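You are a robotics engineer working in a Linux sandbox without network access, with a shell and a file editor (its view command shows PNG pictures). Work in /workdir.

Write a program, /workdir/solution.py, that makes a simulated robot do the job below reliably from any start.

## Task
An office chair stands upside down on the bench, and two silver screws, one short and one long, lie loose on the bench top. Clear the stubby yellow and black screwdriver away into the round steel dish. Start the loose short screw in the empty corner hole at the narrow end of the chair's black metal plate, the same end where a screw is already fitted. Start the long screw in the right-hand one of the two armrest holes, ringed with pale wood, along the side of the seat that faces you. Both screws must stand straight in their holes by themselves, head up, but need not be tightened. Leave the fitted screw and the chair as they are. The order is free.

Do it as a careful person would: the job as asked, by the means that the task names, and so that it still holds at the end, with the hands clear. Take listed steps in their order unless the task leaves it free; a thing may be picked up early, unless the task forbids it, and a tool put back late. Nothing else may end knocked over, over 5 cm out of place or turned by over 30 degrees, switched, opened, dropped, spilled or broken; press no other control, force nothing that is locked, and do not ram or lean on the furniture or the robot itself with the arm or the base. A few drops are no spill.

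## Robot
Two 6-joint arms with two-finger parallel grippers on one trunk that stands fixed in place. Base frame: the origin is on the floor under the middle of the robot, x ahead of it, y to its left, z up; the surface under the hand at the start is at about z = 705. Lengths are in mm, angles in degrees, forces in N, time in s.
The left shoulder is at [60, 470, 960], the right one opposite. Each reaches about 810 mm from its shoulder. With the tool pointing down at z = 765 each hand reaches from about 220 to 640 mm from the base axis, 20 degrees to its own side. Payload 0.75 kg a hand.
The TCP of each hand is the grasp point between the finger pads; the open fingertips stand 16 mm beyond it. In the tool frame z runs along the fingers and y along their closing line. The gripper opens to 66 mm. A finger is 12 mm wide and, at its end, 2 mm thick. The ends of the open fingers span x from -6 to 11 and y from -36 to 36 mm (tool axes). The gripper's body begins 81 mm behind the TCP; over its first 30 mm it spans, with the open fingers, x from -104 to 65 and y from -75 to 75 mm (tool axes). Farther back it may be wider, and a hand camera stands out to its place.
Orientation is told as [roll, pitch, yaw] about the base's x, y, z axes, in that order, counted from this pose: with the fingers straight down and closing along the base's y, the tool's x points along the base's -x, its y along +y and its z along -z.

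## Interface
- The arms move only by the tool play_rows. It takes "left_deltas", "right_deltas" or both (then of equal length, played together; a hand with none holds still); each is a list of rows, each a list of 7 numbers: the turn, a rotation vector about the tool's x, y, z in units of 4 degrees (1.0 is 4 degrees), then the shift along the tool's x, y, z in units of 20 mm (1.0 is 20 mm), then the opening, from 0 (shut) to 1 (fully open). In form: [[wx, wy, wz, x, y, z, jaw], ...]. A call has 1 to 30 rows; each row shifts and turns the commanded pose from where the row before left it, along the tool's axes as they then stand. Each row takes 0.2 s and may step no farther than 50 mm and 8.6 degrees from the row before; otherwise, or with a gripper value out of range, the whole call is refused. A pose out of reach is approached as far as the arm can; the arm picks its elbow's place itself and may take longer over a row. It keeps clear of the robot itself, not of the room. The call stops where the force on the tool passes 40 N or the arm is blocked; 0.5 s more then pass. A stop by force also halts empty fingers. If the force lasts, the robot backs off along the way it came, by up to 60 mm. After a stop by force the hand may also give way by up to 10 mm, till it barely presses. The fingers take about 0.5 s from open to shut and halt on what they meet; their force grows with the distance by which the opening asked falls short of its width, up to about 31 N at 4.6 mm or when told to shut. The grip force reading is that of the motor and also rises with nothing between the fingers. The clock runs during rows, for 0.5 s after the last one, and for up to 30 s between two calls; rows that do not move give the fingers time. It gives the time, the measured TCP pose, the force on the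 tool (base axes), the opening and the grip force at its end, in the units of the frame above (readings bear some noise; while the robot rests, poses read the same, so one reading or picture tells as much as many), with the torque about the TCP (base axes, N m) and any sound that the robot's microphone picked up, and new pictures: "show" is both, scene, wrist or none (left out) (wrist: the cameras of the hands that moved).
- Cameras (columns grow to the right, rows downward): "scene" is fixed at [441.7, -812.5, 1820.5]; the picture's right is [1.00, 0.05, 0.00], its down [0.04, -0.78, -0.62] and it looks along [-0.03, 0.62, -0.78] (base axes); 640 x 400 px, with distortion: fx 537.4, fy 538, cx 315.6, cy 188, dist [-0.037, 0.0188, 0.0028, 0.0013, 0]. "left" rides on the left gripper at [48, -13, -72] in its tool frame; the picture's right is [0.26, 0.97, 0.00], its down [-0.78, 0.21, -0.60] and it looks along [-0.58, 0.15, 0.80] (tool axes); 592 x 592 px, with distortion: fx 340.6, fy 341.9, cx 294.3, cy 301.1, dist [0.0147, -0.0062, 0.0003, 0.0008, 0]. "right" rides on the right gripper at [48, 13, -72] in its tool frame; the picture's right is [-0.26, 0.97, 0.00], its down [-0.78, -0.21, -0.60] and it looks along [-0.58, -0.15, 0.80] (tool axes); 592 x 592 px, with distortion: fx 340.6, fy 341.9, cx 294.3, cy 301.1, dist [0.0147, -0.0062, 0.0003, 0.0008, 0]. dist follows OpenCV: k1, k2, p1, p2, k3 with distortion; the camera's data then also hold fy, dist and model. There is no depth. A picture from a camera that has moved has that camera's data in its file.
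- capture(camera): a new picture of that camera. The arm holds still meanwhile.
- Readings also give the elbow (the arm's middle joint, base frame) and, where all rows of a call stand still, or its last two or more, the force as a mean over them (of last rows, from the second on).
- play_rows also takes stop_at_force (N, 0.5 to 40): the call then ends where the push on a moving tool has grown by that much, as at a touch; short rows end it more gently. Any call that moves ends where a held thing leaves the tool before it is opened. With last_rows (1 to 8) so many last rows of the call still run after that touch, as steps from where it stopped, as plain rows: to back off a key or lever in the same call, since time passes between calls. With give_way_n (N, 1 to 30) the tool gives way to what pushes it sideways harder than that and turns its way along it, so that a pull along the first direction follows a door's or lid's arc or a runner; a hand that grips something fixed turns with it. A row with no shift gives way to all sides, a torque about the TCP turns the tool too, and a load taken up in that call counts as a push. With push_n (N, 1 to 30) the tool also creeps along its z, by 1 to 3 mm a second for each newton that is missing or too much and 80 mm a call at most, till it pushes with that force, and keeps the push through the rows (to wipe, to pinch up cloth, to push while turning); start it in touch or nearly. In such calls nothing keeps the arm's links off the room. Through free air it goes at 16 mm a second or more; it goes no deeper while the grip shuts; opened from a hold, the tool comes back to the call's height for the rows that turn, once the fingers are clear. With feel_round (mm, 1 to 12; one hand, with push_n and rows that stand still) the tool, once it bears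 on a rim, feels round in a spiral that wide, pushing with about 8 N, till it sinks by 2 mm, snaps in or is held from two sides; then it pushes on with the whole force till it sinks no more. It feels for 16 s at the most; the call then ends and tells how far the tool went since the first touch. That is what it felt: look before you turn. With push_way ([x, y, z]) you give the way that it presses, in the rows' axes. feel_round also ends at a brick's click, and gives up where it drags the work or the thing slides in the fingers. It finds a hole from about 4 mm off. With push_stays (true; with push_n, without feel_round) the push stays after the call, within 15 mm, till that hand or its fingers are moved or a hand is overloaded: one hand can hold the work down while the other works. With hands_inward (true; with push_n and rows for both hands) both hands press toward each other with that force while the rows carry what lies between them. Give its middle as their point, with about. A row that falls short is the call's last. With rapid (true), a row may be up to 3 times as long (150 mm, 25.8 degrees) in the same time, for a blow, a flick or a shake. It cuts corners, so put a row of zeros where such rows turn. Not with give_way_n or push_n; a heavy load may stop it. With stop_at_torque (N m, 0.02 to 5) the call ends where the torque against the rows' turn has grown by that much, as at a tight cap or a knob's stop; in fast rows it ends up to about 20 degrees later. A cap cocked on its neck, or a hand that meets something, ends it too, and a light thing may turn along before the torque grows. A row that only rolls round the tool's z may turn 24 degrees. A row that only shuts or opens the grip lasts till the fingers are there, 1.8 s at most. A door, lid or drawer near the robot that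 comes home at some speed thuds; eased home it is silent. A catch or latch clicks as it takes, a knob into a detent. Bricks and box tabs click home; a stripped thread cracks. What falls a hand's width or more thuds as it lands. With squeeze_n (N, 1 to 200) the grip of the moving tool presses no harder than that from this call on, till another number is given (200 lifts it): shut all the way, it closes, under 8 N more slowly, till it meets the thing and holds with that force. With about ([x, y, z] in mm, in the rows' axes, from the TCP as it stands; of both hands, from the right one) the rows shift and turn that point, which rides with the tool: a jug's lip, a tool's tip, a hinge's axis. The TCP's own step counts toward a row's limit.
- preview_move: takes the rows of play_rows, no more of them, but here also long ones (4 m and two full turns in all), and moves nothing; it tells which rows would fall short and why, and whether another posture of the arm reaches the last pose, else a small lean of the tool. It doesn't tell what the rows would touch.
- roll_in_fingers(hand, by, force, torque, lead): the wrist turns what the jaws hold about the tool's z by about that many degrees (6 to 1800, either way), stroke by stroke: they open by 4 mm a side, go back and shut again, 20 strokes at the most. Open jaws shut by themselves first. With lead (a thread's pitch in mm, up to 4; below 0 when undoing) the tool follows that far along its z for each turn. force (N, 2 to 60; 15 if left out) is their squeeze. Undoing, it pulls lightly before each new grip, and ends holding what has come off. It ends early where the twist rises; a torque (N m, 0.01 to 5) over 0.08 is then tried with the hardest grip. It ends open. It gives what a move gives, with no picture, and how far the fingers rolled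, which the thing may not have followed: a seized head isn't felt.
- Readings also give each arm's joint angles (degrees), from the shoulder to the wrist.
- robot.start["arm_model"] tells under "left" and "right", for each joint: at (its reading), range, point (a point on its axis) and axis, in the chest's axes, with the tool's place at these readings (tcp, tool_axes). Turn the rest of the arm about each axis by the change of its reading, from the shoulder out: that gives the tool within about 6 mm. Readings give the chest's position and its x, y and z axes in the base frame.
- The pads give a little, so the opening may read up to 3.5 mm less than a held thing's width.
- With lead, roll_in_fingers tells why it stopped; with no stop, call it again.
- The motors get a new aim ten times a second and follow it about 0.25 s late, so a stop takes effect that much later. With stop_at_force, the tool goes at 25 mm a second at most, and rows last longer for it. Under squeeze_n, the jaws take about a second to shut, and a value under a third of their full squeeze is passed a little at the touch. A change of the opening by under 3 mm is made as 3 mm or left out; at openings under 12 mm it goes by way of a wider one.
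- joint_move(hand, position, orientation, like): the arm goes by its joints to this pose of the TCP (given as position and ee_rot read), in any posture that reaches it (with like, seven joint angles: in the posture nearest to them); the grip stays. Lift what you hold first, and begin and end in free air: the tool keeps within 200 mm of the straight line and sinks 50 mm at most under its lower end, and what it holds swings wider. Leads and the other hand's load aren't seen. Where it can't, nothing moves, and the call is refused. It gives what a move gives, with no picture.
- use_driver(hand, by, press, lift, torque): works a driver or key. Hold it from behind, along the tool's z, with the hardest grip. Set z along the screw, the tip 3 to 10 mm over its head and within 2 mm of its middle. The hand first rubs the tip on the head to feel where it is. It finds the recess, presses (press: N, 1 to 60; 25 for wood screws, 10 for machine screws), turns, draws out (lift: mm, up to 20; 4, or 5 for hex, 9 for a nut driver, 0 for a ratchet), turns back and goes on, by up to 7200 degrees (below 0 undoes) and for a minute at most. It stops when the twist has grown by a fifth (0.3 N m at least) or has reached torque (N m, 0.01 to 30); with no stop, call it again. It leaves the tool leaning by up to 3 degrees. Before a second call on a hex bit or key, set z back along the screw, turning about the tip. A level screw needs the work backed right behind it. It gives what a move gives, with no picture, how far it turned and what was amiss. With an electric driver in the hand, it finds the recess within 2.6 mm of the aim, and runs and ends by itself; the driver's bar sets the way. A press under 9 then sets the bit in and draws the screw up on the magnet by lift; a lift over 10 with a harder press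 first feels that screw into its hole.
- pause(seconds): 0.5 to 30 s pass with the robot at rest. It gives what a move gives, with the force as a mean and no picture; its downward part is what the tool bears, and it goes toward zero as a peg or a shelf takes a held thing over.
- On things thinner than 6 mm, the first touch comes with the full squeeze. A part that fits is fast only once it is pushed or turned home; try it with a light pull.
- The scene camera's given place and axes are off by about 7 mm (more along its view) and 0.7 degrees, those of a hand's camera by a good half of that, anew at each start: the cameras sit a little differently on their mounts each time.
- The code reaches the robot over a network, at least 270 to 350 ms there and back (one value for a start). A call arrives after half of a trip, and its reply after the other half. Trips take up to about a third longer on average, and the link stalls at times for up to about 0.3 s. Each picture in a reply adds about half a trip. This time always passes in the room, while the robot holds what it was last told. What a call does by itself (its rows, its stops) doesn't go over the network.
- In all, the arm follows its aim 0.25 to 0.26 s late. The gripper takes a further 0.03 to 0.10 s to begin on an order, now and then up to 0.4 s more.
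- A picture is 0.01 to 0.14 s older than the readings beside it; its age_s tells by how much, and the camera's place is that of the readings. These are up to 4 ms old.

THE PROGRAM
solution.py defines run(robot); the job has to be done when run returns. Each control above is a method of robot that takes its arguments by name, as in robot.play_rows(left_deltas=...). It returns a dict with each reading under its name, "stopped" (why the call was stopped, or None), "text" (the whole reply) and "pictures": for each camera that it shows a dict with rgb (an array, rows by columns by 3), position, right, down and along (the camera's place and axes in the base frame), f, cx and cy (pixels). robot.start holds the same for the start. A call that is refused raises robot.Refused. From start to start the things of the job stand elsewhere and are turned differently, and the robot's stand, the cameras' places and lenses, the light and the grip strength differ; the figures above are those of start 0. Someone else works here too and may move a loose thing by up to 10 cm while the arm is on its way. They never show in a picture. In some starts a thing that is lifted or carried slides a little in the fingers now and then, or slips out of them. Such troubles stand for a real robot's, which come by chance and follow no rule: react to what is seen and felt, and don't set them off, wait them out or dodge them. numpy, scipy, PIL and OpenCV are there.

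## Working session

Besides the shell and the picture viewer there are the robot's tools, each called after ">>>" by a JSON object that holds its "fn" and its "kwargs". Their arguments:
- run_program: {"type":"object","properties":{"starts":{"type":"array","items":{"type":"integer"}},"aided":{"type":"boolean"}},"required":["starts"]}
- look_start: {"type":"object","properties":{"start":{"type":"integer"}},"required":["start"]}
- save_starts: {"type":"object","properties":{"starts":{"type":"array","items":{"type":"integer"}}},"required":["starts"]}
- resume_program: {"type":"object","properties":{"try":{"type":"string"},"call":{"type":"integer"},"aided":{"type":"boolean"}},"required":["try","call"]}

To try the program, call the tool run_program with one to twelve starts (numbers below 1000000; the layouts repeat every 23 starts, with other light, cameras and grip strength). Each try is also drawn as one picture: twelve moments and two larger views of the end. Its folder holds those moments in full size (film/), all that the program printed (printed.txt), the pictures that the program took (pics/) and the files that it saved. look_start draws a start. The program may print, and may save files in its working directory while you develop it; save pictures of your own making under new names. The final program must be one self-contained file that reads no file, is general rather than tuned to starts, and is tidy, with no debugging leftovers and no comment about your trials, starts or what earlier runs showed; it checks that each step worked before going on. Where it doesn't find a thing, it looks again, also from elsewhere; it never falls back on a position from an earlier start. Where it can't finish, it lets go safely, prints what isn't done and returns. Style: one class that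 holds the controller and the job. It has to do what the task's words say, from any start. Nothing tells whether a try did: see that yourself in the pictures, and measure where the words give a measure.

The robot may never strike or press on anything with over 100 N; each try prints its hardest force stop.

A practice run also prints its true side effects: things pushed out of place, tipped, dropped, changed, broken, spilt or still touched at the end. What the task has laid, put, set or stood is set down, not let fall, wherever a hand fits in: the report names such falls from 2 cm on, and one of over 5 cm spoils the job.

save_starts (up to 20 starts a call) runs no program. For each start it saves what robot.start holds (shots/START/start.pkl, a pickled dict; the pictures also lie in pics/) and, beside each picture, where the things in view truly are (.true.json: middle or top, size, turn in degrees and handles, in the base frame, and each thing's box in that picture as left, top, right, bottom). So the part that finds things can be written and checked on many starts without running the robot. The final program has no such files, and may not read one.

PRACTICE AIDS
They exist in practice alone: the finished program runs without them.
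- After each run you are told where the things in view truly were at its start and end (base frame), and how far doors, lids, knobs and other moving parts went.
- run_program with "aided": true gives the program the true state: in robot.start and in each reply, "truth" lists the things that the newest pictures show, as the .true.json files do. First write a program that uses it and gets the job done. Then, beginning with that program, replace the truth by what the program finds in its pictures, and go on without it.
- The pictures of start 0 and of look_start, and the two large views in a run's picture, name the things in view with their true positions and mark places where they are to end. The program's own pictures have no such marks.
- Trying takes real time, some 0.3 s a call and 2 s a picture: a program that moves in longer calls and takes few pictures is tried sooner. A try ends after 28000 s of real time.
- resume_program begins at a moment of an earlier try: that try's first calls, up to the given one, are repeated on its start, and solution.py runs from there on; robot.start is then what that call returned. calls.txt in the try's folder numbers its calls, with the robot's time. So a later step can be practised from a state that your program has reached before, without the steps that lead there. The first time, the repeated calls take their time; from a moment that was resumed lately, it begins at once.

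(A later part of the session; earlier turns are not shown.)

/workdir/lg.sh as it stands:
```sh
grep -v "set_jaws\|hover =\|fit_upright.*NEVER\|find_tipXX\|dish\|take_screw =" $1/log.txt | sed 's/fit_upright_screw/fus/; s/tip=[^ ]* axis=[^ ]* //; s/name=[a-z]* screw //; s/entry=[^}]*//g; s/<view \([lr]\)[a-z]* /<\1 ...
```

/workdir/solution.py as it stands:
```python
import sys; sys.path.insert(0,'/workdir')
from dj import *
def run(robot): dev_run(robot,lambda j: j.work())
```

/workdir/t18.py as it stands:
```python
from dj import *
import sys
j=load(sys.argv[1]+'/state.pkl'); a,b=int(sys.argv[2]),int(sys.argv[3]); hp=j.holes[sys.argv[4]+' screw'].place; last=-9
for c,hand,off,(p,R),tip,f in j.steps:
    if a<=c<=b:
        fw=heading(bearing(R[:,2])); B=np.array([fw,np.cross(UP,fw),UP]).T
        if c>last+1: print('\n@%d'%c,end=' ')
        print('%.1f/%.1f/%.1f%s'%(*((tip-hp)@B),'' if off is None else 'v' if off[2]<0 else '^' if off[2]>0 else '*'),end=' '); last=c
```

>>> {"fn": "run_program", "kwargs": {"starts": [3,1,2,9,4,14], "aided": true}}

```text
start 3: the program ran to its end; ended at 4861 s after 3202 calls; force stops 1, the hardest at 40 N; side effects: none; picture: runs/046_start3/film.png
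truly, at the start (base frame, mm): stubby screwdriver middle [515.0, -56.0, 801.0], turned -17.0 degrees; screw dish middle [274.0, -54.0, 718.0], turned -87.0 degrees; short screw middle [364.0, 169.0, 710.0], turned 0.0 degrees; near left plate hole top [641.0, 80.0, 780.0], turned -102.0 degrees; long screw middle [335.0, 86.0, 710.0], turned -90.0 degrees; near right armrest hole top [510.0, -65.0, 780.0], turned -102.0 degrees; castor middle [399.0, -2.0, 1167.0], turned -102.0 degrees; castor middle [645.0, 251.0, 1167.0], turned -102.0 degrees; castor socket middle [567.0, -296.0, 1135.0], turned to 0.0 degrees (shut 0.0, open 360.0); gas lift middle [700.0, -27.0, 1061.0], slid to -0.0 (shut -100.0, open 0.0); five-star base middle [700.0, -27.0, 1120.0], turned to -0.0 degrees (shut 0.0, open 360.0); red screwdriver middle [694.0, 143.0, 800.0], turned 174.0 degrees; tilt housing middle [700.0, -34.0, 840.0], turned to -0.0 degrees (shut 0.0, open 12.0)
truly, at the end (base frame, mm): stubby screwdriver middle [274.0, -42.0, 725.0], turned 126.0 degrees; screw dish middle [274.0, -54.0, 718.0], turned -88.0 degrees; short screw middle [646.0, 78.0, 793.0], turned 95.0 degrees; near left plate hole top [645.0, 79.0, 780.0], turned -103.0 degrees; long screw middle [521.0, -62.0, 790.0], turned 136.0 degrees; near right armrest hole top [512.0, -65.0, 780.0], turned -103.0 degrees; castor middle [402.0, -2.0, 1166.0], turned -103.0 degrees
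truly, parts that move: castor socket turns from 0 (shut) to 360 (open) degrees: 0 at the start, 0 to 0 on the way, -0 at the end; gas lift slides from -100 (shut) to 0 (open) mm: -0 at the start, -0.9 to -0 on the way, -0.9 at the end; five-star base turns from 0 (shut) to 360 (open) degrees: -0 at the start, -0 to 0.1 on the way, 0.1 at the end; tilt housing turns from 0 (shut) to 12 (open) degrees: -0 at the start, -0 to -0 on the way, -0 at the end; tension knob turns from 0 (shut) to 1440 (open) degrees: 360 at the start, 360 to 360 on the way, 360 at the end; height lever turns from 0 (shut) to 12 (open) degrees: -0 at the start, -0 to -0 on the way, -0 at the end
4906 s

start 1: the program ran to its end; ended at 3207 s after 2072 calls; force stops 0; side effects: none; picture: runs/046_start1/film.png
truly, at the start (base frame, mm): stubby screwdriver middle [465.0, -56.0, 801.0], turned -17.0 degrees; screw dish middle [264.0, -156.0, 718.0], turned -110.0 degrees; short screw middle [314.0, 169.0, 710.0], turned 0.0 degrees; near left plate hole top [591.0, 80.0, 780.0], turned -102.0 degrees; long screw middle [285.0, 86.0, 710.0], turned -90.0 degrees; near right armrest hole top [460.0, -65.0, 780.0], turned -102.0 degrees; castor middle [349.0, -2.0, 1167.0], turned -102.0 degrees; castor socket middle [518.0, -296.0, 1135.0], turned to 0.0 degrees (shut 0.0, open 360.0); gas lift middle [650.0, -27.0, 1061.0], slid to -0.0 (shut -100.0, open 0.0); five-star base middle [650.0, -27.0, 1120.0], turned to -0.0 degrees (shut 0.0, open 360.0); tension knob middle [650.0, -101.0, 852.0], turned to 360.0 degrees (shut 0.0, open 1440.0)
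truly, at the end (base frame, mm): stubby screwdriver middle [254.0, -155.0, 726.0], turned -148.0 degrees; screw dish middle [264.0, -156.0, 718.0], turned -110.0 degrees; short screw middle [592.0, 78.0, 793.0], turned 132.0 degrees; near left plate hole top [591.0, 79.0, 780.0], turned -102.0 degrees; long screw middle [475.0, -63.0, 789.0], turned 109.0 degrees; near right armrest hole top [460.0, -66.0, 780.0], turned -102.0 degrees; castor middle [350.0, -3.0, 1166.0], turned -102.0 degrees; castor socket middle [519.0, -297.0, 1134.0], turned to -0.0 degrees (shut 0.0, open 360.0)
truly, parts that move: castor socket turns from 0 (shut) to 360 (open) degrees: 0 at the start, 0 to 0 on the way, -0 at the end; gas lift slides from -100 (shut) to 0 (open) mm: -0 at the start, -1 to -0 on the way, -1 at the end; five-star base turns from 0 (shut) to 360 (open) degrees: -0 at the start, -0 to -0 on the way, -0 at the end; tension knob turns from 0 (shut) to 1440 (open) degrees: 360 at the start, 360 to 360 on the way, 360 at the end; tilt housing turns from 0 (shut) to 12 (open) degrees: -0 at the start, -0 to -0 on the way, -0 at the end; height lever turns from 0 (shut) to 12 (open) degrees: -0 at the start, -0 to -0 on the way, -0 at the end
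3477 s

start 2: the program ran to its end; ended at 2659 s after 1590 calls; force stops 1, the hardest at 52 N; side effects: none; picture: runs/046_start2/film.png
truly, at the start (base frame, mm): stubby screwdriver middle [465.0, -106.0, 801.0], turned -17.0 degrees; screw dish middle [247.0, -211.0, 718.0], turned 26.0 degrees; short screw middle [314.0, 119.0, 710.0], turned 0.0 degrees; near left plate hole top [591.0, 30.0, 780.0], turned -102.0 degrees; long screw middle [285.0, 36.0, 710.0], turned -90.0 degrees; near right armrest hole top [460.0, -115.0, 780.0], turned -102.0 degrees; castor socket middle [517.0, -346.0, 1135.0], turned to 0.0 degrees (shut 0.0, open 360.0); castor middle [349.0, -52.0, 1167.0], turned -102.0 degrees; gas lift middle [650.0, -77.0, 1061.0], slid to -0.0 (shut -100.0, open 0.0); five-star base middle [650.0, -77.0, 1120.0], turned to -0.0 degrees (shut 0.0, open 360.0); tension knob middle [650.0, -151.0, 852.0], turned to 360.0 degrees (shut 0.0, open 1440.0); tilt housing middle [650.0, -84.0, 840.0], turned to -0.0 degrees (shut 0.0, open 12.0); red screwdriver middle [644.0, 93.0, 800.0], turned 174.0 degrees; tilt mechanism middle [650.0, -71.0, 803.0], turned -90.0 degrees; chair seat middle [668.0, -63.0, 745.0], turned -102.0 degrees; short screw middle [709.0, 30.0, 779.0], turned -82.0 degrees
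truly, at the end (base frame, mm): stubby screwdriver middle [243.0, -200.0, 726.0], turned 137.0 degrees; screw dish middle [247.0, -211.0, 718.0], turned 26.0 degrees; short screw middle [593.0, 29.0, 793.0], turned 97.0 degrees; near left plate hole top [591.0, 30.0, 780.0], turned -102.0 degrees; long screw middle [464.0, -113.0, 796.0], turned -120.0 degrees; near right armrest hole top [460.0, -114.0, 780.0], turned -102.0 degrees; castor middle [350.0, -51.0, 1166.0], turned -102.0 degrees; castor socket middle [517.0, -346.0, 1134.0], turned to -0.0 degrees (shut 0.0, open 360.0)
truly, parts that move: castor socket turns from 0 (shut) to 360 (open) degrees: 0 at the start, 0 to 0 on the way, -0 at the end; gas lift slides from -100 (shut) to 0 (open) mm: -0 at the start, -0.9 to -0 on the way, -0.9 at the end; five-star base turns from 0 (shut) to 360 (open) degrees: -0 at the start, -0 to -0 on the way, -0 at the end; tension knob turns from 0 (shut) to 1440 (open) degrees: 360 at the start, 360 to 360 on the way, 360 at the end; tilt housing turns from 0 (shut) to 12 (open) degrees: -0 at the start, -0 to -0 on the way, -0 at the end; height lever turns from 0 (shut) to 12 (open) degrees: -0 at the start, -0 to -0 on the way, -0 at the end
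2767 s

start 9: the program ran to its end; ended at 3915 s after 2448 calls; force stops 0; side effects: none; picture: runs/046_start9/film.png
truly, at the start (base frame, mm): stubby screwdriver middle [465.0, -156.0, 801.0], turned -17.0 degrees; screw dish middle [249.0, -186.0, 718.0], turned -166.0 degrees; short screw middle [314.0, 69.0, 710.0], turned 0.0 degrees; near left plate hole top [591.0, -20.0, 780.0], turned -102.0 degrees; long screw middle [285.0, -14.0, 710.0], turned -90.0 degrees; near right armrest hole top [460.0, -165.0, 780.0], turned -102.0 degrees; castor socket middle [517.0, -396.0, 1135.0], turned to 0.0 degrees (shut 0.0, open 360.0); gas lift middle [650.0, -127.0, 1061.0], slid to -0.0 (shut -100.0, open 0.0); five-star base middle [650.0, -127.0, 1120.0], turned to -0.0 degrees (shut 0.0, open 360.0); red screwdriver middle [644.0, 43.0, 800.0], turned 174.0 degrees; tension knob middle [650.0, -201.0, 852.0], turned to 360.0 degrees (shut 0.0, open 1440.0); tilt housing middle [650.0, -134.0, 840.0], turned to -0.0 degrees (shut 0.0, open 12.0); short screw middle [709.0, -20.0, 779.0], turned -82.0 degrees; tilt mechanism middle [650.0, -121.0, 803.0], turned -90.0 degrees; chair seat middle [668.0, -113.0, 745.0], turned -102.0 degrees; height lever middle [747.0, -102.0, 845.0], turned to -0.0 degrees (shut 0.0, open 12.0)
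truly, at the end (base frame, mm): stubby screwdriver middle [241.0, -188.0, 726.0], turned -45.0 degrees; screw dish middle [246.0, -184.0, 718.0], turned -165.0 degrees; short screw middle [593.0, -20.0, 793.0], turned -161.0 degrees; near left plate hole top [591.0, -20.0, 780.0], turned -102.0 degrees; long screw middle [447.0, -164.0, 789.0], turned -106.0 degrees; near right armrest hole top [460.0, -165.0, 780.0], turned -102.0 degrees; castor middle [349.0, -102.0, 1166.0], turned -102.0 degrees; castor socket middle [518.0, -396.0, 1135.0], turned to -0.0 degrees (shut 0.0, open 360.0)
truly, parts that move: castor socket turns from 0 (shut) to 360 (open) degrees: 0 at the start, 0 to 0 on the way, -0 at the end; gas lift slides from -100 (shut) to 0 (open) mm: -0 at the start, -0.4 to -0 on the way, -0.4 at the end; five-star base turns from 0 (shut) to 360 (open) degrees: -0 at the start, -0 to -0 on the way, -0 at the end; tension knob turns from 0 (shut) to 1440 (open) degrees: 360 at the start, 360 to 360 on the way, 360 at the end; tilt housing turns from 0 (shut) to 12 (open) degrees: -0 at the start, -0 to -0 on the way, -0 at the end; height lever turns from 0 (shut) to 12 (open) degrees: -0 at the start, -0 to -0 on the way, -0 at the end
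3735 s

start 4: the program ran to its end; ended at 5278 s after 3190 calls; force stops 0; side effects: none; picture: runs/046_start4/film.png
truly, at the start (base frame, mm): stubby screwdriver middle [515.0, 44.0, 801.0], turned -17.0 degrees; screw dish middle [303.0, -51.0, 718.0], turned -79.0 degrees; short screw middle [364.0, 269.0, 710.0], turned 0.0 degrees; near left plate hole top [641.0, 180.0, 780.0], turned -102.0 degrees; long screw middle [335.0, 186.0, 710.0], turned -90.0 degrees; near right armrest hole top [510.0, 35.0, 780.0], turned -102.0 degrees; castor middle [399.0, 98.0, 1167.0], turned -102.0 degrees; tension knob middle [700.0, -1.0, 852.0], turned to 360.0 degrees (shut 0.0, open 1440.0); gas lift middle [700.0, 73.0, 1061.0], slid to -0.0 (shut -100.0, open 0.0); tilt housing middle [700.0, 66.0, 840.0], turned to -0.0 degrees (shut 0.0, open 12.0); five-star base middle [700.0, 73.0, 1120.0], turned to -0.0 degrees (shut 0.0, open 360.0); tilt mechanism middle [700.0, 79.0, 803.0], turned -90.0 degrees; chair seat middle [718.0, 87.0, 745.0], turned -102.0 degrees
truly, at the end (base frame, mm): stubby screwdriver middle [307.0, -47.0, 725.0], turned -12.0 degrees; screw dish middle [303.0, -51.0, 718.0], turned -79.0 degrees; short screw middle [646.0, 186.0, 791.0], turned 173.0 degrees; near left plate hole top [644.0, 178.0, 780.0], turned -102.0 degrees; long screw middle [505.0, 35.0, 802.0], turned 150.0 degrees; near right armrest hole top [512.0, 34.0, 780.0], turned -102.0 degrees; castor middle [402.0, 97.0, 1165.0], turned -102.0 degrees
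truly, parts that move: tension knob turns from 0 (shut) to 1440 (open) degrees: 360 at the start, 360 to 360 on the way, 360 at the end; gas lift slides from -100 (shut) to 0 (open) mm: -0 at the start, -1.4 to -0 on the way, -1.4 at the end; tilt housing turns from 0 (shut) to 12 (open) degrees: -0 at the start, -0 to -0 on the way, -0 at the end; five-star base turns from 0 (shut) to 360 (open) degrees: -0 at the start, -0 to -0 on the way, 0 at the end; height lever turns from 0 (shut) to 12 (open) degrees: -0 at the start, -0 to -0 on the way, -0 at the end
5668 s

start 14: the program ran to its end; ended at 1960 s after 1131 calls; force stops 0; side effects: none; picture: runs/046_start14/film.png
truly, at the start (base frame, mm): stubby screwdriver middle [396.0, -191.0, 801.0], turned -62.0 degrees; screw dish middle [228.0, -37.0, 718.0], turned -73.0 degrees; short screw middle [447.0, 74.0, 710.0], turned -45.0 degrees; near left plate hole top [581.0, -184.0, 780.0], turned -147.0 degrees; long screw middle [368.0, 37.0, 710.0], turned -135.0 degrees; near right armrest hole top [385.0, -194.0, 780.0], turned -147.0 degrees; castor middle [352.0, -71.0, 1167.0], turned -147.0 degrees; gas lift middle [547.0, -302.0, 1061.0], slid to -0.0 (shut -100.0, open 0.0); five-star base middle [547.0, -302.0, 1120.0], turned to -0.0 degrees (shut 0.0, open 360.0); tension knob middle [494.0, -354.0, 852.0], turned to 360.0 degrees (shut 0.0, open 1440.0); tilt housing middle [542.0, -307.0, 840.0], turned to -0.0 degrees (shut 0.0, open 12.0); tilt mechanism middle [551.0, -297.0, 803.0], turned -135.0 degrees; height lever middle [633.0, -353.0, 845.0], turned to -0.0 degrees (shut 0.0, open 12.0); chair seat middle [569.0, -305.0, 745.0], turned -147.0 degrees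; short screw middle [664.0, -268.0, 779.0], turned -127.0 degrees
truly, at the end (base frame, mm): stubby screwdriver middle [224.0, -44.0, 726.0], turned -45.0 degrees; screw dish middle [228.0, -37.0, 718.0], turned -73.0 degrees; castor socket middle [263.0, -399.0, 1135.0], turned to 0.0 degrees (shut 0.0, open 360.0); castor middle [352.0, -71.0, 1167.0], turned -147.0 degrees; tension knob middle [494.0, -354.0, 852.0], turned to 360.0 degrees (shut 0.0, open 1440.0); gas lift middle [547.0, -302.0, 1061.0], slid to -0.2 (shut -100.0, open 0.0); five-star base middle [547.0, -302.0, 1120.0], turned to -0.0 degrees (shut 0.0, open 360.0)
truly, parts that move: gas lift slides from -100 (shut) to 0 (open) mm: -0 at the start, -0.2 to -0 on the way, -0.2 at the end; five-star base turns from 0 (shut) to 360 (open) degrees: -0 at the start, -0 to -0 on the way, -0 at the end; tension knob turns from 0 (shut) to 1440 (open) degrees: 360 at the start, 360 to 360 on the way, 360 at the end; tilt housing turns from 0 (shut) to 12 (open) degrees: -0 at the start, -0 to -0 on the way, -0 at the end; height lever turns from 0 (shut) to 12 (open) degrees: -0 at the start, -0 to -0 on the way, -0 at the end; castor socket turns from 0 (shut) to 360 (open) degrees: 0 at the start, 0 to 0 on the way, 0 at the end
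1832 s
```

```bash
cd /workdir && for n in 3 1 2 9 4 14; do echo "=== $n"; cat runs/046_start$n/printed.txt | tail -3; grep -E "^ *(>start_screw|>straighten|>set_in|set_in =|inspect =|TRUTH|RELEASE|ATTEMPT|!!|locate_hole =|clear_driver =|The |Trace|[A-Za-z]*Error)" runs/046_start$n/log.txt | tr -s ' ' | cut -c1-110 | wc -l; done
```

```text
=== 3
4906 s
58
=== 1
3477 s
83
=== 2
2767 s
75
=== 9
3735 s
33
=== 4
5668 s
98
=== 14
1832 s
42
```

```bash
cd /workdir && cat > sm.sh <<'E'
grep -E "^ *(>straighten|>set_in|set_in =|inspect =|TRUTH|RELEASE|ATTEMPT|!!|locate_hole =|pick_up =|>lay_handy|put_back|The |Trace|[A-Za-z]*Error)" $1/log.txt | sed "s/looks=.*depth/ /; s/name=[a-z]* screw //; s/'[a-z]* screw', //; s/tips=.*//; s/grip=[^ ]*//" | tr -s ' ' | cut -c1-${2:-90} | tr '\n' '|' | sed 's/| *>/\n>/g; s/|ATTEMPT/\nATTEMPT/g; s/| *pick_up/\npick_up/g'; echo
E
for n in 3 1 2; do echo "=== $n"; sh sm.sh runs/046_start$n; done
```

```text
=== 3
ATTEMPT () None
pick_up = {name=screwdriver 
ATTEMPT () None| locate_hole = {place=[639.2,82.1,783.1] =8.00 stood=None} @124 27s
>lay_handy @129
pick_up = None @135 10s
>lay_handy @140
pick_up = { 
pick_up = { 
>set_in @243| set_in = False @662 610s| put_back = None @685 33s
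pick_up = { 
>set_in @726| set_in = False @1192 617s| put_back = None @1218 39s
pick_up = { 
>set_in @1261| set_in = False @1751 682s| put_back = None @1778 38s
pick_up = { 
>set_in @1820| set_in = True @2295 615s|TRUTH [([639.0, 81.0, 793.0], 13)]| RELEASE at [-1.95,1.35,-0.2]| inspect = [-0.09,0.07,0.99] @2309 18s|TRUTH [([639.0, 81.0, 793.0], 13)]
>straighten short screw @2309| !!STOP stopped in row 2 (left hand): the force on the tool passed its limit at 40 N (the |TRUTH [([643.0, 77.0, 793.0], 17)]| RELEASE at [6.2,-6.8,-0.1]| inspect = [0.12,-0.15,0.98] @2396 20s|TRUTH [([643.0, 78.0, 792.0], 16)]
>straighten short screw @2396|TRUTH [([640.0, 83.0, 794.0], 19)]| RELEASE at [-0.2,9.,-1.7]| inspect = [-0.01,0.33,0.94] @2494 19s|TRUTH [([640.0, 83.0, 792.0], 17)]
>straighten short screw @2494| !!STOP stopped in row 2 (left hand): the held thing left the tool; the commanded pose is |TRUTH [([642.0, 79.0, 793.0], 6)]| RELEASE at [-0.2,-0.5,10.3]| inspect = None @2564 20s|TRUTH [([646.0, 78.0, 793.0], 5)]
>lay_handy @2570
ATTEMPT ('short screw',) no hand can move the short screw| locate_hole = {place=[510.9,-63.8,781.2] =5.00 stood=None} @2578 22s
>lay_handy @2583
pick_up = { 
pick_up = { 
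>set_in @2708| set_in = True @2829 197s|TRUTH [([505.0, -67.0, 797.0], 33)]| RELEASE at [-14.9,-2.7,-0.2]| inspect = [-0.4,-0.27,0.87] @2843 19s|TRUTH [([506.0, -69.0, 797.0], 29)]
>straighten long screw @2843|TRUTH [([525.0, -58.0, 799.0], 47)]| RELEASE at [0.76,0.29,-1.01]| inspect = None @2932 18s|TRUTH [([521.0, -62.0, 790.0], 84)]
ATTEMPT ('long screw',) the long screw was not found
ATTEMPT () None
>lay_handy @2990
pick_up = None @3022 39s
>lay_handy @3027
ATTEMPT ('short screw',) no hand can move the short screw
>lay_handy @3063
pick_up = None @3069 11s
>lay_handy @3074
pick_up = None @3080 12s
>lay_handy @3086
pick_up = None @3195 126s
>lay_handy @3201
ATTEMPT ('long screw',) no hand can move the long screw
ATTEMPT ('left', array([ 73.58, -34.86, 126.81, 0. , 88.05, -1.42])) None|The short screw is not started: no hand can move the short screw.|The long screw is not started: no hand can move the long screw.|
=== 1
ATTEMPT () None
pick_up = {name=screwdriver 
ATTEMPT () None| locate_hole = {place=[590.9,73.6,787.8] =8.00 stood=None} @115 25s
pick_up = { 
>set_in @147| set_in = False @554 564s| put_back = None @580 36s
pick_up = { 
>set_in @620| set_in = True @772 187s|TRUTH [([591.0, 80.0, 793.0], 2)]| RELEASE at [-0.45,0.17,0.01]| inspect = [0.07,0.01,1.] @787 18s|TRUTH [([591.0, 80.0, 793.0], 3)]
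ATTEMPT ('short screw',) None| locate_hole = {place=[457.2,-68.6,783.1] =5.00 stood=None} @793 14s
>lay_handy @798
pick_up = { 
pick_up = { 
>set_in @898| set_in = True @981 113s|TRUTH [([459.0, -64.0, 797.0], 4)]| RELEASE at [-2.6,1.9,-0.1]| inspect = [-0.08,0.09,0.99] @995 19s|TRUTH [([459.0, -64.0, 797.0], 5)]
>straighten long screw @995|TRUTH [([462.0, -66.0, 798.0], 9)]| RELEASE at [0.42,-0.96,-0.21]| inspect = [0.23,-0.03,0.97] @1075 19s|TRUTH [([463.0, -66.0, 797.0], 11)]
>straighten long screw @1075|TRUTH [([463.0, -62.0, 796.0], 17)]| RELEASE at [6.1,6.2,-5.5]| inspect = [0.22,0.15,0.96] @1158 21s|TRUTH [([463.0, -62.0, 796.0], 17)]
>straighten long screw @1158|TRUTH [([464.0, -63.0, 796.0], 19)]| RELEASE at [10.1,6.6,-2.9]| inspect = [0.28,0.19,0.94] @1252 18s|TRUTH [([464.0, -62.0, 796.0], 20)]
>straighten long screw @1252|TRUTH [([464.0, -62.0, 796.0], 20)]| RELEASE at [12.4,6.6,-1.8]| inspect = [0.26,0.2,0.94] @1348 21s|TRUTH [([464.0, -62.0, 796.0], 20)]
>straighten long screw @1348|TRUTH [([464.0, -63.0, 796.0], 20)]| RELEASE at [11.4,6.8,-0.8]| inspect = [0.26,0.19,0.95] @1440 19s|TRUTH [([464.0, -63.0, 796.0], 20)]
>straighten long screw @1440|TRUTH [([471.0, -64.0, 795.0], 47)]| RELEASE at [22.8,4.2,-6.3]| inspect = None @1541 20s|TRUTH [([474.0, -63.0, 789.0], 82)]
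pick_up = None @1572 32s
ATTEMPT ('long screw',) it would not stand straight in its hole
ATTEMPT () None| inspect = [0.15,-0.21,0.97] @1586 22s|TRUTH [([593.0, 77.0, 792.0], 17)]
>straighten short screw @1586|TRUTH [([590.0, 78.0, 793.0], 8)]| RELEASE at [-3.,-5.6,-0.1]| inspect = [-0.06,-0.21,0.98] @1671 20s|TRUTH [([590.0, 77.0, 792.0], 15)]
>straighten short screw @1671|TRUTH [([591.0, 76.0, 793.0], 20)]| RELEASE at [-0.5,-9.4,0.6]| inspect = [-0.02,-0.26,0.97] @1759 20s|TRUTH [([592.0, 76.0, 792.0], 17)]
>straighten short screw @1759|TRUTH [([590.0, 78.0, 793.0], 11)]| RELEASE at [-3.1,-6.8,0.8]| inspect = [-0.06,-0.18,0.98] @1845 19s|TRUTH [([590.0, 77.0, 793.0], 13)]
>straighten short screw @1845|TRUTH [([591.0, 78.0, 793.0], 4)]| RELEASE at [-1.56,-1.55,0.37]| inspect = [0.02,-0.07,1.] @1939 18s|TRUTH [([591.0, 78.0, 793.0], 4)]
ATTEMPT ('short screw',) None
>lay_handy @1943
pick_up = None @2023 73s
ATTEMPT ('long screw',) the long screw was not found
ATTEMPT ('right', array([ 73.67, -34.87, 126.78, 0. , 88.1 , -1.33])) None|The long screw is not started: the long screw was not found.|
=== 2
ATTEMPT () None
pick_up = {name=screwdriver 
ATTEMPT () None| locate_hole = {place=[595.1,25.1,787.3] =8.00 stood=None} @87 23s
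pick_up = { 
>set_in @118| set_in = True @333 314s|TRUTH [([592.0, 29.0, 793.0], 4)]| RELEASE at [2.,-2.6,0.]| inspect = [0.11,-0.01,0.99] @347 18s|TRUTH [([592.0, 29.0, 793.0], 4)]
ATTEMPT ('short screw',) None| locate_hole = {place=[461.2,-118.6,783.3] =5.00 stood=None} @355 25s
>lay_handy @360| !!STOP stopped in row 1 (left hand): the force on the tool passed its limit at 52 N (the 
pick_up = None @383 31s
>lay_handy @389
pick_up = { 
>lay_handy @440
pick_up = { 
pick_up = None @550 32s
pick_up = None @612 55s
pick_up = None @647 30s
pick_up = None @658 9s
pick_up = None @699 33s
pick_up = { 
>set_in @733| set_in = True @802 101s|TRUTH [([460.0, -116.0, 797.0], 2)]| RELEASE at [-0.71,-0.56,-0.11]| inspect = [0.23,-0.01,0.97] @816 20s|TRUTH [([463.0, -116.0, 796.0], 13)]
>straighten long screw @816|TRUTH [([464.0, -112.0, 796.0], 19)]| RELEASE at [10.8,5.3,-2.6]
ATTEMPT ('long screw',) it would not stand straight in its hole
ATTEMPT () None| inspect = [0.1,-0.02,0.99] @903 20s|TRUTH [([593.0, 29.0, 793.0], 7)]
ATTEMPT ('short screw',) None| inspect = [0.25,0.17,0.95] @912 24s|TRUTH [([464.0, -112.0, 796.0], 19)]
>straighten long screw @912|TRUTH [([463.0, -112.0, 796.0], 18)]| RELEASE at [10.1,6.3,0.5]| inspect = [0.23,0.2,0.95] @1007 19s|TRUTH [([463.0, -112.0, 796.0], 18)]
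>straighten long screw @1007|TRUTH [([463.0, -114.0, 796.0], 14)]| RELEASE at [8.,4.4,0.3]| inspect = [0.19,0.2,0.96] @1077 21s|TRUTH [([463.0, -112.0, 796.0], 17)]
>straighten long screw @1077|TRUTH [([463.0, -115.0, 797.0], 11)]| RELEASE at [6.6,0.6,0.4]| inspect = [0.21,0.08,0.98] @1134 19s|TRUTH [([463.0, -115.0, 797.0], 11)]
>straighten long screw @1134|TRUTH [([464.0, -113.0, 796.0], 17)]| RELEASE at [12.9,5.5,-1.8]| inspect = [0.26,0.14,0.96] @1226 19s|TRUTH [([464.0, -112.0, 796.0], 18)]
>straighten long screw @1226|TRUTH [([464.0, -112.0, 796.0], 17)]| RELEASE at [9.5,5.4,-0.2]| inspect = [0.25,0.14,0.96] @1320 21s|TRUTH [([464.0, -112.0, 796.0], 18)]
>straighten long screw @1320|TRUTH [([464.0, -113.0, 796.0], 16)]| RELEASE at [10.2,4.,-3.6]| inspect = [0.25,0.11,0.96] @1412 20s|TRUTH [([464.0, -113.0, 796.0], 16)]
>straighten long screw @1412|TRUTH [([464.0, -112.0, 796.0], 17)]| RELEASE at [11.7,4.5,-2.5]| inspect = [0.24,0.1,0.96] @1505 20s|TRUTH [([464.0, -113.0, 796.0], 16)]
>straighten long screw @1505|TRUTH [([464.0, -113.0, 796.0], 16)]| RELEASE at [12.1,4.4,-2.4]
ATTEMPT ('long screw',) it would not stand straight in its hole
ATTEMPT ('right', array([ 73.6 , -34.89, 126.83, 0. , 88.06, -1.4 ])) None|The long screw is not started: it would not stand straight in its hole.|
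```

```bash
cd /workdir && for n in 9 4 14; do echo "=== $n"; sh sm.sh runs/046_start$n; done
```

```text
=== 9
ATTEMPT () None
pick_up = {name=screwdriver 
ATTEMPT () None| locate_hole = {place=[590.6,-25.2,784.6] =8.00 stood=None} @142 25s
pick_up = { 
>set_in @176| set_in = False @648 684s| put_back = None @673 35s
pick_up = { 
>set_in @709| set_in = False @1089 541s| put_back = None @1115 37s
>lay_handy @1121
pick_up = { 
pick_up = None @1183 8s
pick_up = None @1198 17s
pick_up = None @1269 56s
pick_up = None @1281 8s
pick_up = None @1323 43s
pick_up = None @1338 16s
ATTEMPT ('short screw',) it would not stand straight in its hole| locate_hole = {place=[458.3,-168.9,782.9] =5.00 stood=None} @1346 24s
>lay_handy @1352
pick_up = { 
pick_up = { 
>set_in @1517| set_in = True @1758 335s|TRUTH [([457.0, -163.0, 801.0], 18)]| RELEASE at [-6.9,3.9,-0.1]| inspect = None @1772 22s|TRUTH [([447.0, -164.0, 789.0], 82)]
>lay_handy @1779
pick_up = None @1785 13s
>lay_handy @1792
ATTEMPT ('long screw',) no hand can move the long screw
ATTEMPT () None
pick_up = None @1807 8s
pick_up = { 
>set_in @1903| set_in = True @2288 531s|TRUTH [([591.0, -19.0, 793.0], 2)]| RELEASE at [2.,1.2,-0.]| inspect = [0.11,0.,0.99] @2301 21s|TRUTH [([593.0, -20.0, 793.0], 9)]
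ATTEMPT ('short screw',) None
>lay_handy @2309
pick_up = None @2315 11s
>lay_handy @2320
pick_up = None @2351 40s
pick_up = None @2362 9s
pick_up = None @2399 37s
pick_up = None @2410 10s
>lay_handy @2447
ATTEMPT ('long screw',) no hand can move the long screw
ATTEMPT ('right', array([ 73.64, -34.87, 126.84, 0. , 88.04, -1.36])) None|The long screw is not started: no hand can move the long screw.|
=== 4
ATTEMPT () None
pick_up = {name=screwdriver 
ATTEMPT () None| locate_hole = {place=[637.9,190.3,783.2] =8.00 stood=None} @122 14s
>lay_handy @126
pick_up = None @132 9s
pick_up = { 
>set_in @172| set_in = True @253 119s|TRUTH [([639.0, 181.0, 793.0], 13)]| RELEASE at [-4.2,2.,-0.]| inspect = [-0.12,0.02,0.99] @265 13s|TRUTH [([639.0, 181.0, 793.0], 13)]
>straighten short screw @265|TRUTH [([642.0, 182.0, 793.0], 13)]| RELEASE at [3.6,4.1,-4.9]| inspect = [0.,0.19,0.98] @355 13s|TRUTH [([642.0, 182.0, 793.0], 13)]
>straighten short screw @355|TRUTH [([643.0, 181.0, 793.0], 12)]| RELEASE at [6.3,5.1,-0.8]| inspect = [0.09,0.22,0.97] @446 13s|TRUTH [([643.0, 182.0, 792.0], 15)]
>straighten short screw @446|TRUTH [([644.0, 180.0, 793.0], 14)]| RELEASE at [7.1,2.6,-0.2]| inspect = [0.18,0.09,0.98] @516 13s|TRUTH [([644.0, 180.0, 793.0], 14)]
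>straighten short screw @516|TRUTH [([643.0, 180.0, 793.0], 12)]| RELEASE at [3.5,0.6,-0.3]| inspect = [0.16,0.14,0.98] @605 13s|TRUTH [([643.0, 181.0, 792.0], 14)]
>straighten short screw @605|TRUTH [([645.0, 176.0, 796.0], 22)]| RELEASE at [10.2,-6.1,1.5]| inspect = None @697 12s|TRUTH [([644.0, 175.0, 793.0], 26)]
>lay_handy @702
pick_up = None @730 28s
>lay_handy @735
pick_up = None @779 53s
>lay_handy @784
pick_up = { 
pick_up = { 
>set_in @874| set_in = True @1145 379s|TRUTH [([639.0, 180.0, 794.0], 17)]| RELEASE at [-4.4,0.7,-0.1]
ATTEMPT ('short screw',) it would not stand straight in its hole| locate_hole = {place=[510.5,42.6,781.3] =5.00 stood=None} @1158 20s
>lay_handy @1163
pick_up = { 
pick_up = { 
>set_in @1294| set_in = False @1683 530s| put_back = None @1709 35s
pick_up = { 
>set_in @1744| set_in = True @1889 187s|TRUTH [([502.0, 36.0, 802.0], 3)]| RELEASE at [-3.3,0.7,-0.]| inspect = None @1902 22s|TRUTH [([503.0, 36.0, 802.0], 0)]
pick_up = None @1996 73s
>lay_handy @2002
pick_up = None @2008 11s
pick_up = None @2019 13s
pick_up = None @2061 44s
>lay_handy @2102
pick_up = None @2108 12s
>lay_handy @2112
pick_up = None @2188 87s
pick_up = None @2267 87s
>lay_handy @2275
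ATTEMPT ('long screw',) no hand can move the long screw
ATTEMPT () None| inspect = [-0.16,0.07,0.99] @2286 16s|TRUTH [([640.0, 180.0, 793.0], 13)]
>straighten short screw @2286|TRUTH [([644.0, 182.0, 792.0], 18)]| RELEASE at [5.4,4.6,-3.9]| inspect = [0.16,0.21,0.96] @2382 14s|TRUTH [([644.0, 182.0, 792.0], 18)]
>straighten short screw @2382|TRUTH [([645.0, 182.0, 792.0], 21)]| RELEASE at [8.,7.2,-1.7]| inspect = [0.21,0.21,0.96] @2476 13s|TRUTH [([644.0, 181.0, 792.0], 20)]
>straighten short screw @2476|TRUTH [([645.0, 181.0, 792.0], 18)]| RELEASE at [7.7,5.9,-0.2]| inspect = [0.21,0.2,0.96] @2571 12s|TRUTH [([645.0, 181.0, 792.0], 18)]
>straighten short screw @2571|TRUTH [([645.0, 181.0, 792.0], 19)]| RELEASE at [6.7,7.,-0.2]| inspect = [0.14,0.22,0.97] @2663 13s|TRUTH [([644.0, 181.0, 792.0], 18)]
>straighten short screw @2663|TRUTH [([645.0, 181.0, 792.0], 18)]| RELEASE at [6.4,5.2,-0.5]| inspect = [0.18,0.21,0.96] @2732 12s|TRUTH [([645.0, 181.0, 792.0], 18)]
>straighten short screw @2732|TRUTH [([645.0, 181.0, 792.0], 19)]| RELEASE at [8.,6.4,-1.]| inspect = [0.18,0.2,0.96] @2824 13s|TRUTH [([645.0, 181.0, 792.0], 18)]
>straighten short screw @2824|TRUTH [([647.0, 184.0, 793.0], 40)]| RELEASE at [6.4,11.,-2.5]| inspect = None @2919 13s|TRUTH [([646.0, 186.0, 791.0], 87)]
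pick_up = None @2991 79s
ATTEMPT ('short screw',) it would not stand straight in its hole
>lay_handy @3027
pick_up = None @3034 16s
>lay_handy @3039
pick_up = None @3046 16s
pick_up = None @3087 17s
pick_up = None @3129 42s
>lay_handy @3134
pick_up = None @3141 16s
ATTEMPT ('long screw',) the long screw was not found
ATTEMPT ('right', array([ 73.68, -34.85, 126.79, 0. , 88.06, -1.32])) None|The short screw is not started: it would not stand straight in its hole.|The long screw is not started: the long screw was not found.|
=== 14
ATTEMPT () None
pick_up = {name=screwdriver 
ATTEMPT () None| locate_hole = {place=[582.4,-189.8,794.] =8.00 stood=None} @105 42s
>lay_handy @109
pick_up = None @118 16s
>lay_handy @124
pick_up = { 
>lay_handy @165
pick_up = { 
pick_up = { 
>set_in @296| set_in = True @411 179s|TRUTH [([580.0, -184.0, 793.0], 0)]| RELEASE at [-0.89,-0.16,-0.1]| inspect = [-0.02,0.05,1.] @425 22s|TRUTH [([580.0, -185.0, 793.0], 0)]
ATTEMPT ('short screw',) None| locate_hole = {place=[387.3,-197.3,790.9] =5.00 stood=None} @433 24s
>lay_handy @438
pick_up = { 
pick_up = { 
>set_in @540| set_in = False @553 22s| put_back = None @577 39s
pick_up = { 
>set_in @625| set_in = False @683 75s| put_back = None @708 39s
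pick_up = { 
>set_in @760| set_in = False @773 21s| put_back = None @797 38s
pick_up = { 
>set_in @846| set_in = True @991 196s|TRUTH [([385.0, -193.0, 797.0], 3)]| RELEASE at [-0.62,0.82,0.07]| inspect = [0.05,0.14,0.99] @1004 17s|TRUTH [([387.0, -192.0, 797.0], 8)]
>straighten long screw @1004|TRUTH [([391.0, -186.0, 798.0], 40)]| RELEASE at [13.6,15.5,-0.6]| inspect = None @1095 18s|TRUTH [([393.0, -183.0, 789.0], 81)]
>lay_handy @1102
pick_up = None @1108 9s
>lay_handy @1115
ATTEMPT ('long screw',) no hand can move the long screw
ATTEMPT () None| inspect = [-0.01,0.11,0.99] @1126 21s|TRUTH [([580.0, -184.0, 793.0], 5)]
ATTEMPT ('short screw',) None
>lay_handy @1130
ATTEMPT ('long screw',) no hand can move the long screw
ATTEMPT ('right', array([ 73.6 , -34.88, 126.84, 0. , 88.04, -1.4 ])) None|The long screw is not started: no hand can move the long screw.|
```

```bash
cd /workdir && ls; grep -l "feel_round" *.py runs/*/*.py 2>/dev/null | head; grep -c "feel_round" runs/*/calls.txt | grep -v ":0" | head; ls runs/046_start1; python3 t18.py runs/046_start1 995 1160 long
```

```text
__pycache__
core.py
crop.py
dev
dj.py
dv.py
e1.py
ed.py
fing.pkl
job.py
lg.sh
lib.py
m.png
m2.png
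m_left.png
m_right.png
m_scene.png
mk.sh
mont.py
o.txt
parts
parts_v1
pics
plot.py
runs
shots
sm.sh
solution.py
start0
t0.py
t1.py
t10.py
t11.py
t12.py
t13.py
t14.py
t15.py
t16.py
t17.py
t18.py
t19.py
t2.py
t20.py
t21.py
t22.py
t23.py
t24.py
t25.py
t26.py
t27.py
t28.py
t29.py
t3.py
t30.py
t31.py
t32.py
t33.py
t34.py
t35.py
t36.py
t4.py
t40.py
t5.py
t6.py
t7.py
t8.py
t9.py
tab.py
tr.py
runs/008_start23/solution.py
at_c105.pkl
at_c1572.pkl
at_c1577.pkl
at_c1939.pkl
at_c2071.pkl
at_c2072.pkl
at_c35.pkl
at_c787.pkl
calls.txt
film
film.png
log.txt
pics
printed.txt
solution.py
state.pkl

@1001 -9.5/1.4/41.2* -8.9/0.8/41.7v -9.3/1.1/40.9v -9.8/0.2/39.7v -10.1/0.3/39.0 -10.3/0.3/38.4 -10.4/0.5/38.0 -10.3/0.6/37.8 -10.4/0.7/37.5 -10.6/0.8/37.0 -10.6/0.9/36.7 -10.7/0.9/36.5 -10.8/1.1/36.2 -10.9/1.0/36.0 
@1016 -11.6/0.2/35.8* -12.3/-0.0/35.2* -12.6/0.2/35.4* -12.7/0.3/35.4* -12.8/0.3/35.4* -14.5/0.5/34.8* -15.0/0.6/34.8* -14.9/0.5/34.9* -15.1/0.6/34.8* -14.9/0.7/35.3* -15.7/1.1/34.5* -15.6/0.9/35.7* -15.4/1.0/35.8v -15.2/1.2/36.7v -16.0/0.8/36.1v -16.1/0.8/35.6v -16.4/0.7/35.1v -16.6/0.8/34.7* -15.5/0.8/35.8* -16.1/0.9/35.4* -15.8/1.0/35.7* -16.2/1.1/35.6v -15.3/1.1/36.3v -16.6/1.1/35.9* -16.1/1.2/35.8v -16.7/1.5/35.1v -16.7/1.5/34.9* -16.9/1.5/35.0* -15.8/1.3/36.1* -15.9/1.2/36.0v -14.3/1.3/37.4v -13.4/1.2/38.5v -14.2/1.2/36.1v -12.6/1.3/37.1v -12.5/1.0/37.1v -11.7/0.8/37.8v -10.8/0.8/38.3v -10.3/0.8/37.9v -10.0/1.1/37.0v -8.8/0.8/38.6v -9.0/0.8/38.1v -8.8/0.5/37.5v -9.2/1.0/34.4v -7.0/-0.3/37.0* -6.9/-0.4/36.9v -6.3/-0.2/34.5v -5.5/-0.4/35.1* 
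@1081 2.7/1.6/41.7v -0.7/2.8/36.2v -0.9/3.0/35.8 
@1085 -2.3/3.1/34.5* -2.9/3.5/34.5* -3.7/4.7/33.9* -4.3/6.1/33.4* -4.7/6.1/33.5* -4.9/6.2/33.3* -5.0/6.2/33.3* -5.2/6.2/33.2* -5.3/6.2/33.2* -5.5/6.1/33.2* -5.7/5.9/33.4* -5.9/5.9/33.2* -6.1/5.8/33.2* -6.2/5.8/33.2* -6.6/5.8/32.9* -6.7/5.8/32.9* -7.1/5.8/32.9* -7.3/5.7/32.9* -7.5/5.7/32.8* -7.9/5.8/32.6* -7.8/5.8/32.6* -7.9/5.8/32.6* -7.7/5.8/32.6* -7.9/5.8/32.5* -7.9/5.8/32.4* -8.1/5.7/32.2* -8.2/5.9/32.2* -8.4/5.8/32.2* -8.5/5.8/32.1* -8.5/5.8/32.1* -8.9/5.9/31.7* -9.1/5.9/31.5* -9.1/5.9/31.6* -8.6/6.0/31.5* -8.3/5.9/31.8* -8.0/6.1/31.5* -8.1/6.3/31.5* -7.0/6.6/31.4* -6.9/6.6/31.3* -6.8/6.7/31.2* -7.5/6.7/31.3* -7.5/6.6/31.2* -6.7/6.7/31.1* -6.6/6.6/30.8* -6.3/6.7/30.7* -6.4/6.7/30.6* -6.2/6.7/30.8* -6.1/6.8/30.7* -6.3/6.8/30.6* -5.9/6.9/30.5* -6.0/7.0/30.4* -6.2/7.0/30.4* -5.8/7.1/30.2* -5.7/7.2/30.2* -5.5/7.3/30.2* -5.5/7.3/30.1* -4.6/7.5/29.9* -4.6/7.8/29.7* -4.5/7.8/29.7* -4.7/7.9/29.6* 
```

```bash
cd /workdir && sh lg.sh runs/046_start3 150 | grep -v "fus\|find_tip" | awk '/>set_in/{c++} c==1' | head -75
```

```text
 >set_in @243
 HOLD [20.3,-0.9,28.1] [-0.73,0.03,-0.68] true tilt 1 c [5.2,0.8,19.]
 find_hole[<l38>] = {way=[0.58,-0.64,-0.5] place=[638.,82.3,783.1] score=0.76} @250 0s
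 sink[[634.1,88.1,783.1]] = [636.7,88.5,792.9] @262 14s
 come_down[[634.1,88.1,783.1]] = [636.7,88.5,792.9] @262 15s
 HOLD [20.3,-0.9,28.1] [-0.73,0.03,-0.68] true tilt 2 c [5.3,0.4,18.8]
 find_hole[<l39>] = {way=[0.58,-0.64,-0.5] place=[638.2,82.7,783.1] score=0.79} @266 0s
 sink[[634.3,88.5,783.1]] = [636.4,89.4,793.3] @278 14s
 come_down[[634.3,88.5,783.1]] = [636.4,89.4,793.3] @278 15s
 HOLD [20.3,-0.9,28.1] [-0.73,0.03,-0.68] true tilt 2 c [4.3,0.4,18.7]
 find_hole[<l40>] = {way=[0.58,-0.63,-0.52] place=[638.2,82.5,783.1] score=0.77} @282 0s
 sink[[634.3,88.3,783.1]] = [634.8,87.4,783.9] @317 46s
 come_down[[634.3,88.3,783.1]] = [634.8,87.4,783.9] @317 48s
 HOLD [20.3,-0.9,28.1] [-0.73,0.03,-0.68] true tilt 2 c [5.2,0.2,19.4]
 find_hole[<l41>] = {way=[0.58,-0.62,-0.53] place=[637.5,82.9,783.9] score=0.73} @321 0s
 sink[[637.6,82.8,780.9]] = [636.9,83.8,780.] @343 35s
 HOLD [20.2,-0.9,28.] [-0.73,0.04,-0.68] true tilt 2 c [4.3,0.4,19.3]
 find_hole[<l42>] = {way=[0.59,-0.62,-0.52] place=[637.3,83.3,783.9] score=0.75} @347 0s
 sink[[637.5,83.2,780.9]] = [637.,84.2,780.2] @370 36s
 HOLD [20.2,-0.9,28.] [-0.73,0.04,-0.68] true tilt 3 c [4.4,0.4,20.]
 find_hole[<l43>] = {way=[0.6,-0.62,-0.51] place=[637.3,83.3,783.9] score=0.76} @374 0s
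 sink[[637.5,83.1,780.9]] = [635.9,85.2,780.6] @392 27s
 HOLD [20.1,-0.9,27.9] [-0.73,0.03,-0.68] true tilt 5 c [4.3,-0.2,19.1]
 find_hole[<l44>] = {way=[0.59,-0.6,-0.54] place=[637.9,83.1,783.9] score=0.74} @396 0s
 sink[[638.1,82.9,780.9]] = [651.6,75.9,797.1] @411 17s
 HOLD [19.9,-0.9,27.7] [-0.73,0.03,-0.68] true tilt 4 c [4.5,0.3,19.6]
 find_hole[<l45>] = {way=[0.59,-0.62,-0.52] place=[637.5,83.5,783.9] score=0.75} @415 0s
 sink[[637.7,83.3,780.9]] = [638.8,82.1,783.8] @437 26s
 HOLD [19.9,-0.9,27.7] [-0.73,0.03,-0.68] true tilt 4 c [3.9,0.7,19.5]
 find_hole[<l46>] = {way=[0.59,-0.61,-0.53] place=[637.1,83.7,783.9] score=0.74} @441 0s
 sink[[637.3,83.5,780.9]] = [637.8,83.5,783.4] @461 28s
 HOLD [19.9,-0.9,27.7] [-0.73,0.03,-0.68] true tilt 6 c [4.5,0.6,19.7]
 find_hole[<l47>] = {way=[0.61,-0.61,-0.51] place=[637.5,83.3,783.9] score=0.79} @465 0s
 sink[[637.4,83.2,780.9]] = [637.6,84.3,780.5] @496 45s
 HOLD [19.7,-0.8,27.5] [-0.73,0.03,-0.68] true tilt 5 c [4.2,0.3,19.5]
 find_hole[<l48>] = {way=[0.57,-0.62,-0.54] place=[637.3,83.1,783.9] score=0.69} @500 0s
 sink[[633.4,88.9,783.9]] = [631.8,89.8,784.1] @533 43s
 come_down[[633.4,88.9,783.9]] = [631.8,89.8,784.1] @533 45s
 HOLD [19.7,-0.8,27.5] [-0.73,0.03,-0.68] true tilt 3 c [3.6,0.6,19.3]
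 find_hole[<l49>] = {way=[0.6,-0.61,-0.52] place=[637.,84.1,784.1] score=0.74} @537 0s
 sink[[636.8,84.,781.1]] = [637.5,84.7,780.9] @561 32s
 HOLD [19.8,-0.8,27.6] [-0.73,0.03,-0.68] true tilt 4 c [4.6,0.3,19.5]
 find_hole[<l50>] = {way=[0.59,-0.63,-0.51] place=[637.2,83.5,784.1] score=0.76} @565 0s
 sink[[637.,83.3,781.1]] = [638.1,84.5,780.7] @601 53s
 HOLD [19.9,-0.8,27.7] [-0.73,0.03,-0.68] true tilt 4 c [4.5,0.4,19.8]
 find_hole[<l51>] = {way=[0.6,-0.63,-0.5] place=[637.2,83.5,784.1] score=0.76} @605 0s
 sink[[637.,83.3,781.1]] = [638.5,82.3,785.2] @619 16s
 HOLD [19.9,-0.8,27.7] [-0.73,0.03,-0.68] true tilt 4 c [4.1,-0.1,19.2]
 find_hole[<l52>] = {way=[0.58,-0.62,-0.53] place=[637.,83.9,784.1] score=0.75} @623 0s
 sink[[636.8,83.7,781.1]] = [638.9,83.1,786.9] @632 11s
 HOLD [19.9,-0.9,27.7] [-0.73,0.03,-0.68] true tilt 3 c [4.4,0.7,18.9]
 find_hole[<l53>] = {way=[0.59,-0.62,-0.51] place=[637.4,83.7,784.1] score=0.76} @636 0s
 sink[[637.2,83.5,781.1]] = [637.7,84.,780.5] @661 32s
 set_in = False @662 610s
 sink[[354.8,157.7,717.6]] = [355.9,157.9,717.5] @682 21s
 come_down[[354.8,157.7,717.6]] = [355.9,157.9,717.5] @682 24s
 lay_down = None @685 28s
 put_back = None @685 33s
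 insert = None @685 812s
 plan_insertions = [{hand=left place=[633.6,89.2,809.5] cost=2.74 }] @685 0s
 >locate short screw @687
 find[short screw, [<l55>]] = [{place=[369.6,170.8,705.] heading=42.32 score=0.15 grip=[361.6,163.5,711.6]}] @690 1s
 locate = {place=[369.6,170.8,705.] heading=42.32 score=0.15 grip=[361.6,163.5,711.6]} @690 8s
 >pick_up @690
 see_again = {place=[369.,171.9,705.] heading=43.69 score=0.15 grip=[361.1,164.3,711.6]} @694 2s
 sink[[355.1,158.6,719.7]] = [356.3,158.8,717.6] @720 18s
 come_down[[355.1,158.6,719.7]] = [356.3,158.8,717.6] @720 20s
 see_again = {place=[368.9,172.1,702.9] heading=44.02 score=0.15 grip=[361.1,164.5,709.5]} @721 2s
 straddle = {place=[368.9,172.1,702.9] heading=44.02 score=0.15 grip=[361.1,164.5,709.5]} @721 24s
 pick_up = {grip=[1.6,-0.,10.8] tips=[] axis=[-0.73,0.,-0.68] tip=[19.1,-0.,27.2]} @724 33s
 carry = True @726 7s
```

```bash
cd /workdir && cat runs/008_start23/solution.py | head -60; cat runs/008_start23/printed.txt | cut -c1-260 | tail -30
```

```text
import sys,os
sys.path.insert(0,'/workdir')
from lib import *
np.set_printoptions(suppress=True,linewidth=200)
def run(robot):
    c=Cal(robot,{'left':[0.54,-0.39,0.45,-0.03,-2.72,1.47],'right':[-0.7,0.03,0.07,0.5,0.16,0.43]},[-4.26,1.78,1.11,-0.15,0.01,0.42,0.39]); h='left'
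    c.cmd=pickle.load(open('/workdir/runs/006_start23/cmd.pkl','rb')); c.jaw[h]=0
    p,R=c.true(h); p=p+[0.2,-2.5,0]
    c.to(h,p,R,tol=.6); c.tell(h,'c0','short screw')
    c.to(h,p-[0,0,2],R); c.tell(h,'c1','short screw')
    way=[float(x) for x in R.T@[0,0,-1]]
    c.last=robot.play_rows(left_deltas=[[0,0,0,0,0,0,0]]*5,push_n=4,feel_round=3,push_way=way)
    print([l for l in c.last['text'].split('\n') if not l.startswith('right')],c.true(h)[0]); c.tell(h,'c2','short screw')
    p0=c.pose(h)[0]
    c.last=robot.play_rows(left_deltas=[[0,0,0,0,0,0,0]]*5); print(c.pose(h)[0]-p0,c.last['left_ft_force'])
    c.grip(h,.35); c.tell(h,'d1','short screw')
    c.last=robot.pause(seconds=1); c.tell(h,'d2','short screw')
l 49.3 it 5 at [634.5  82.7 822.1] err [-0.1 -0.3 -1.4] [ 0.1  0.  -0.2] F [4.6, -1.2, -5.9] w 11.3 q [33 55 59  0 21 -2]
    c0 [('short', [641.0, 80.0, 804.0], 4, 129.0)]
l 50.7 it 0 at [635.2  82.  823.6] err [ 0.6 -1.   2.2] [-0.1 -0.3 -0.2] F [20.2, -13.0, -6.4] w 11.3 q [34 55 59  0 21 -2]
    c1 [('short', [641.0, 79.0, 805.0], 4, 129.0)]
['clock: 71.0', 'left_position: [639.1, 82.2, 802.2]', 'left_ee_rot: [1.8, -48.7, -35.7]', 'left_ft_force: [13.5, -7.8, 7.0]', 'left_mean force: [1.88, -1.28, 8.21]', 'left_torque: [0.09, 0.08, 0.09]', 'left_width: 10.9', 'left_grasp_force: 33.0', 'left_joint 
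    c2 [('short', [648.0, 73.0, 799.0], 46, 120.0)]
[-0.4  0.  -0.3] [11.2, -5.6, 6.0]
grip 22.7 0.2 None
    d1 [('short', [644.0, 74.0, 793.0], 81, 95.0)]
    d2 [('short', [644.0, 74.0, 793.0], 81, 95.0)]
```

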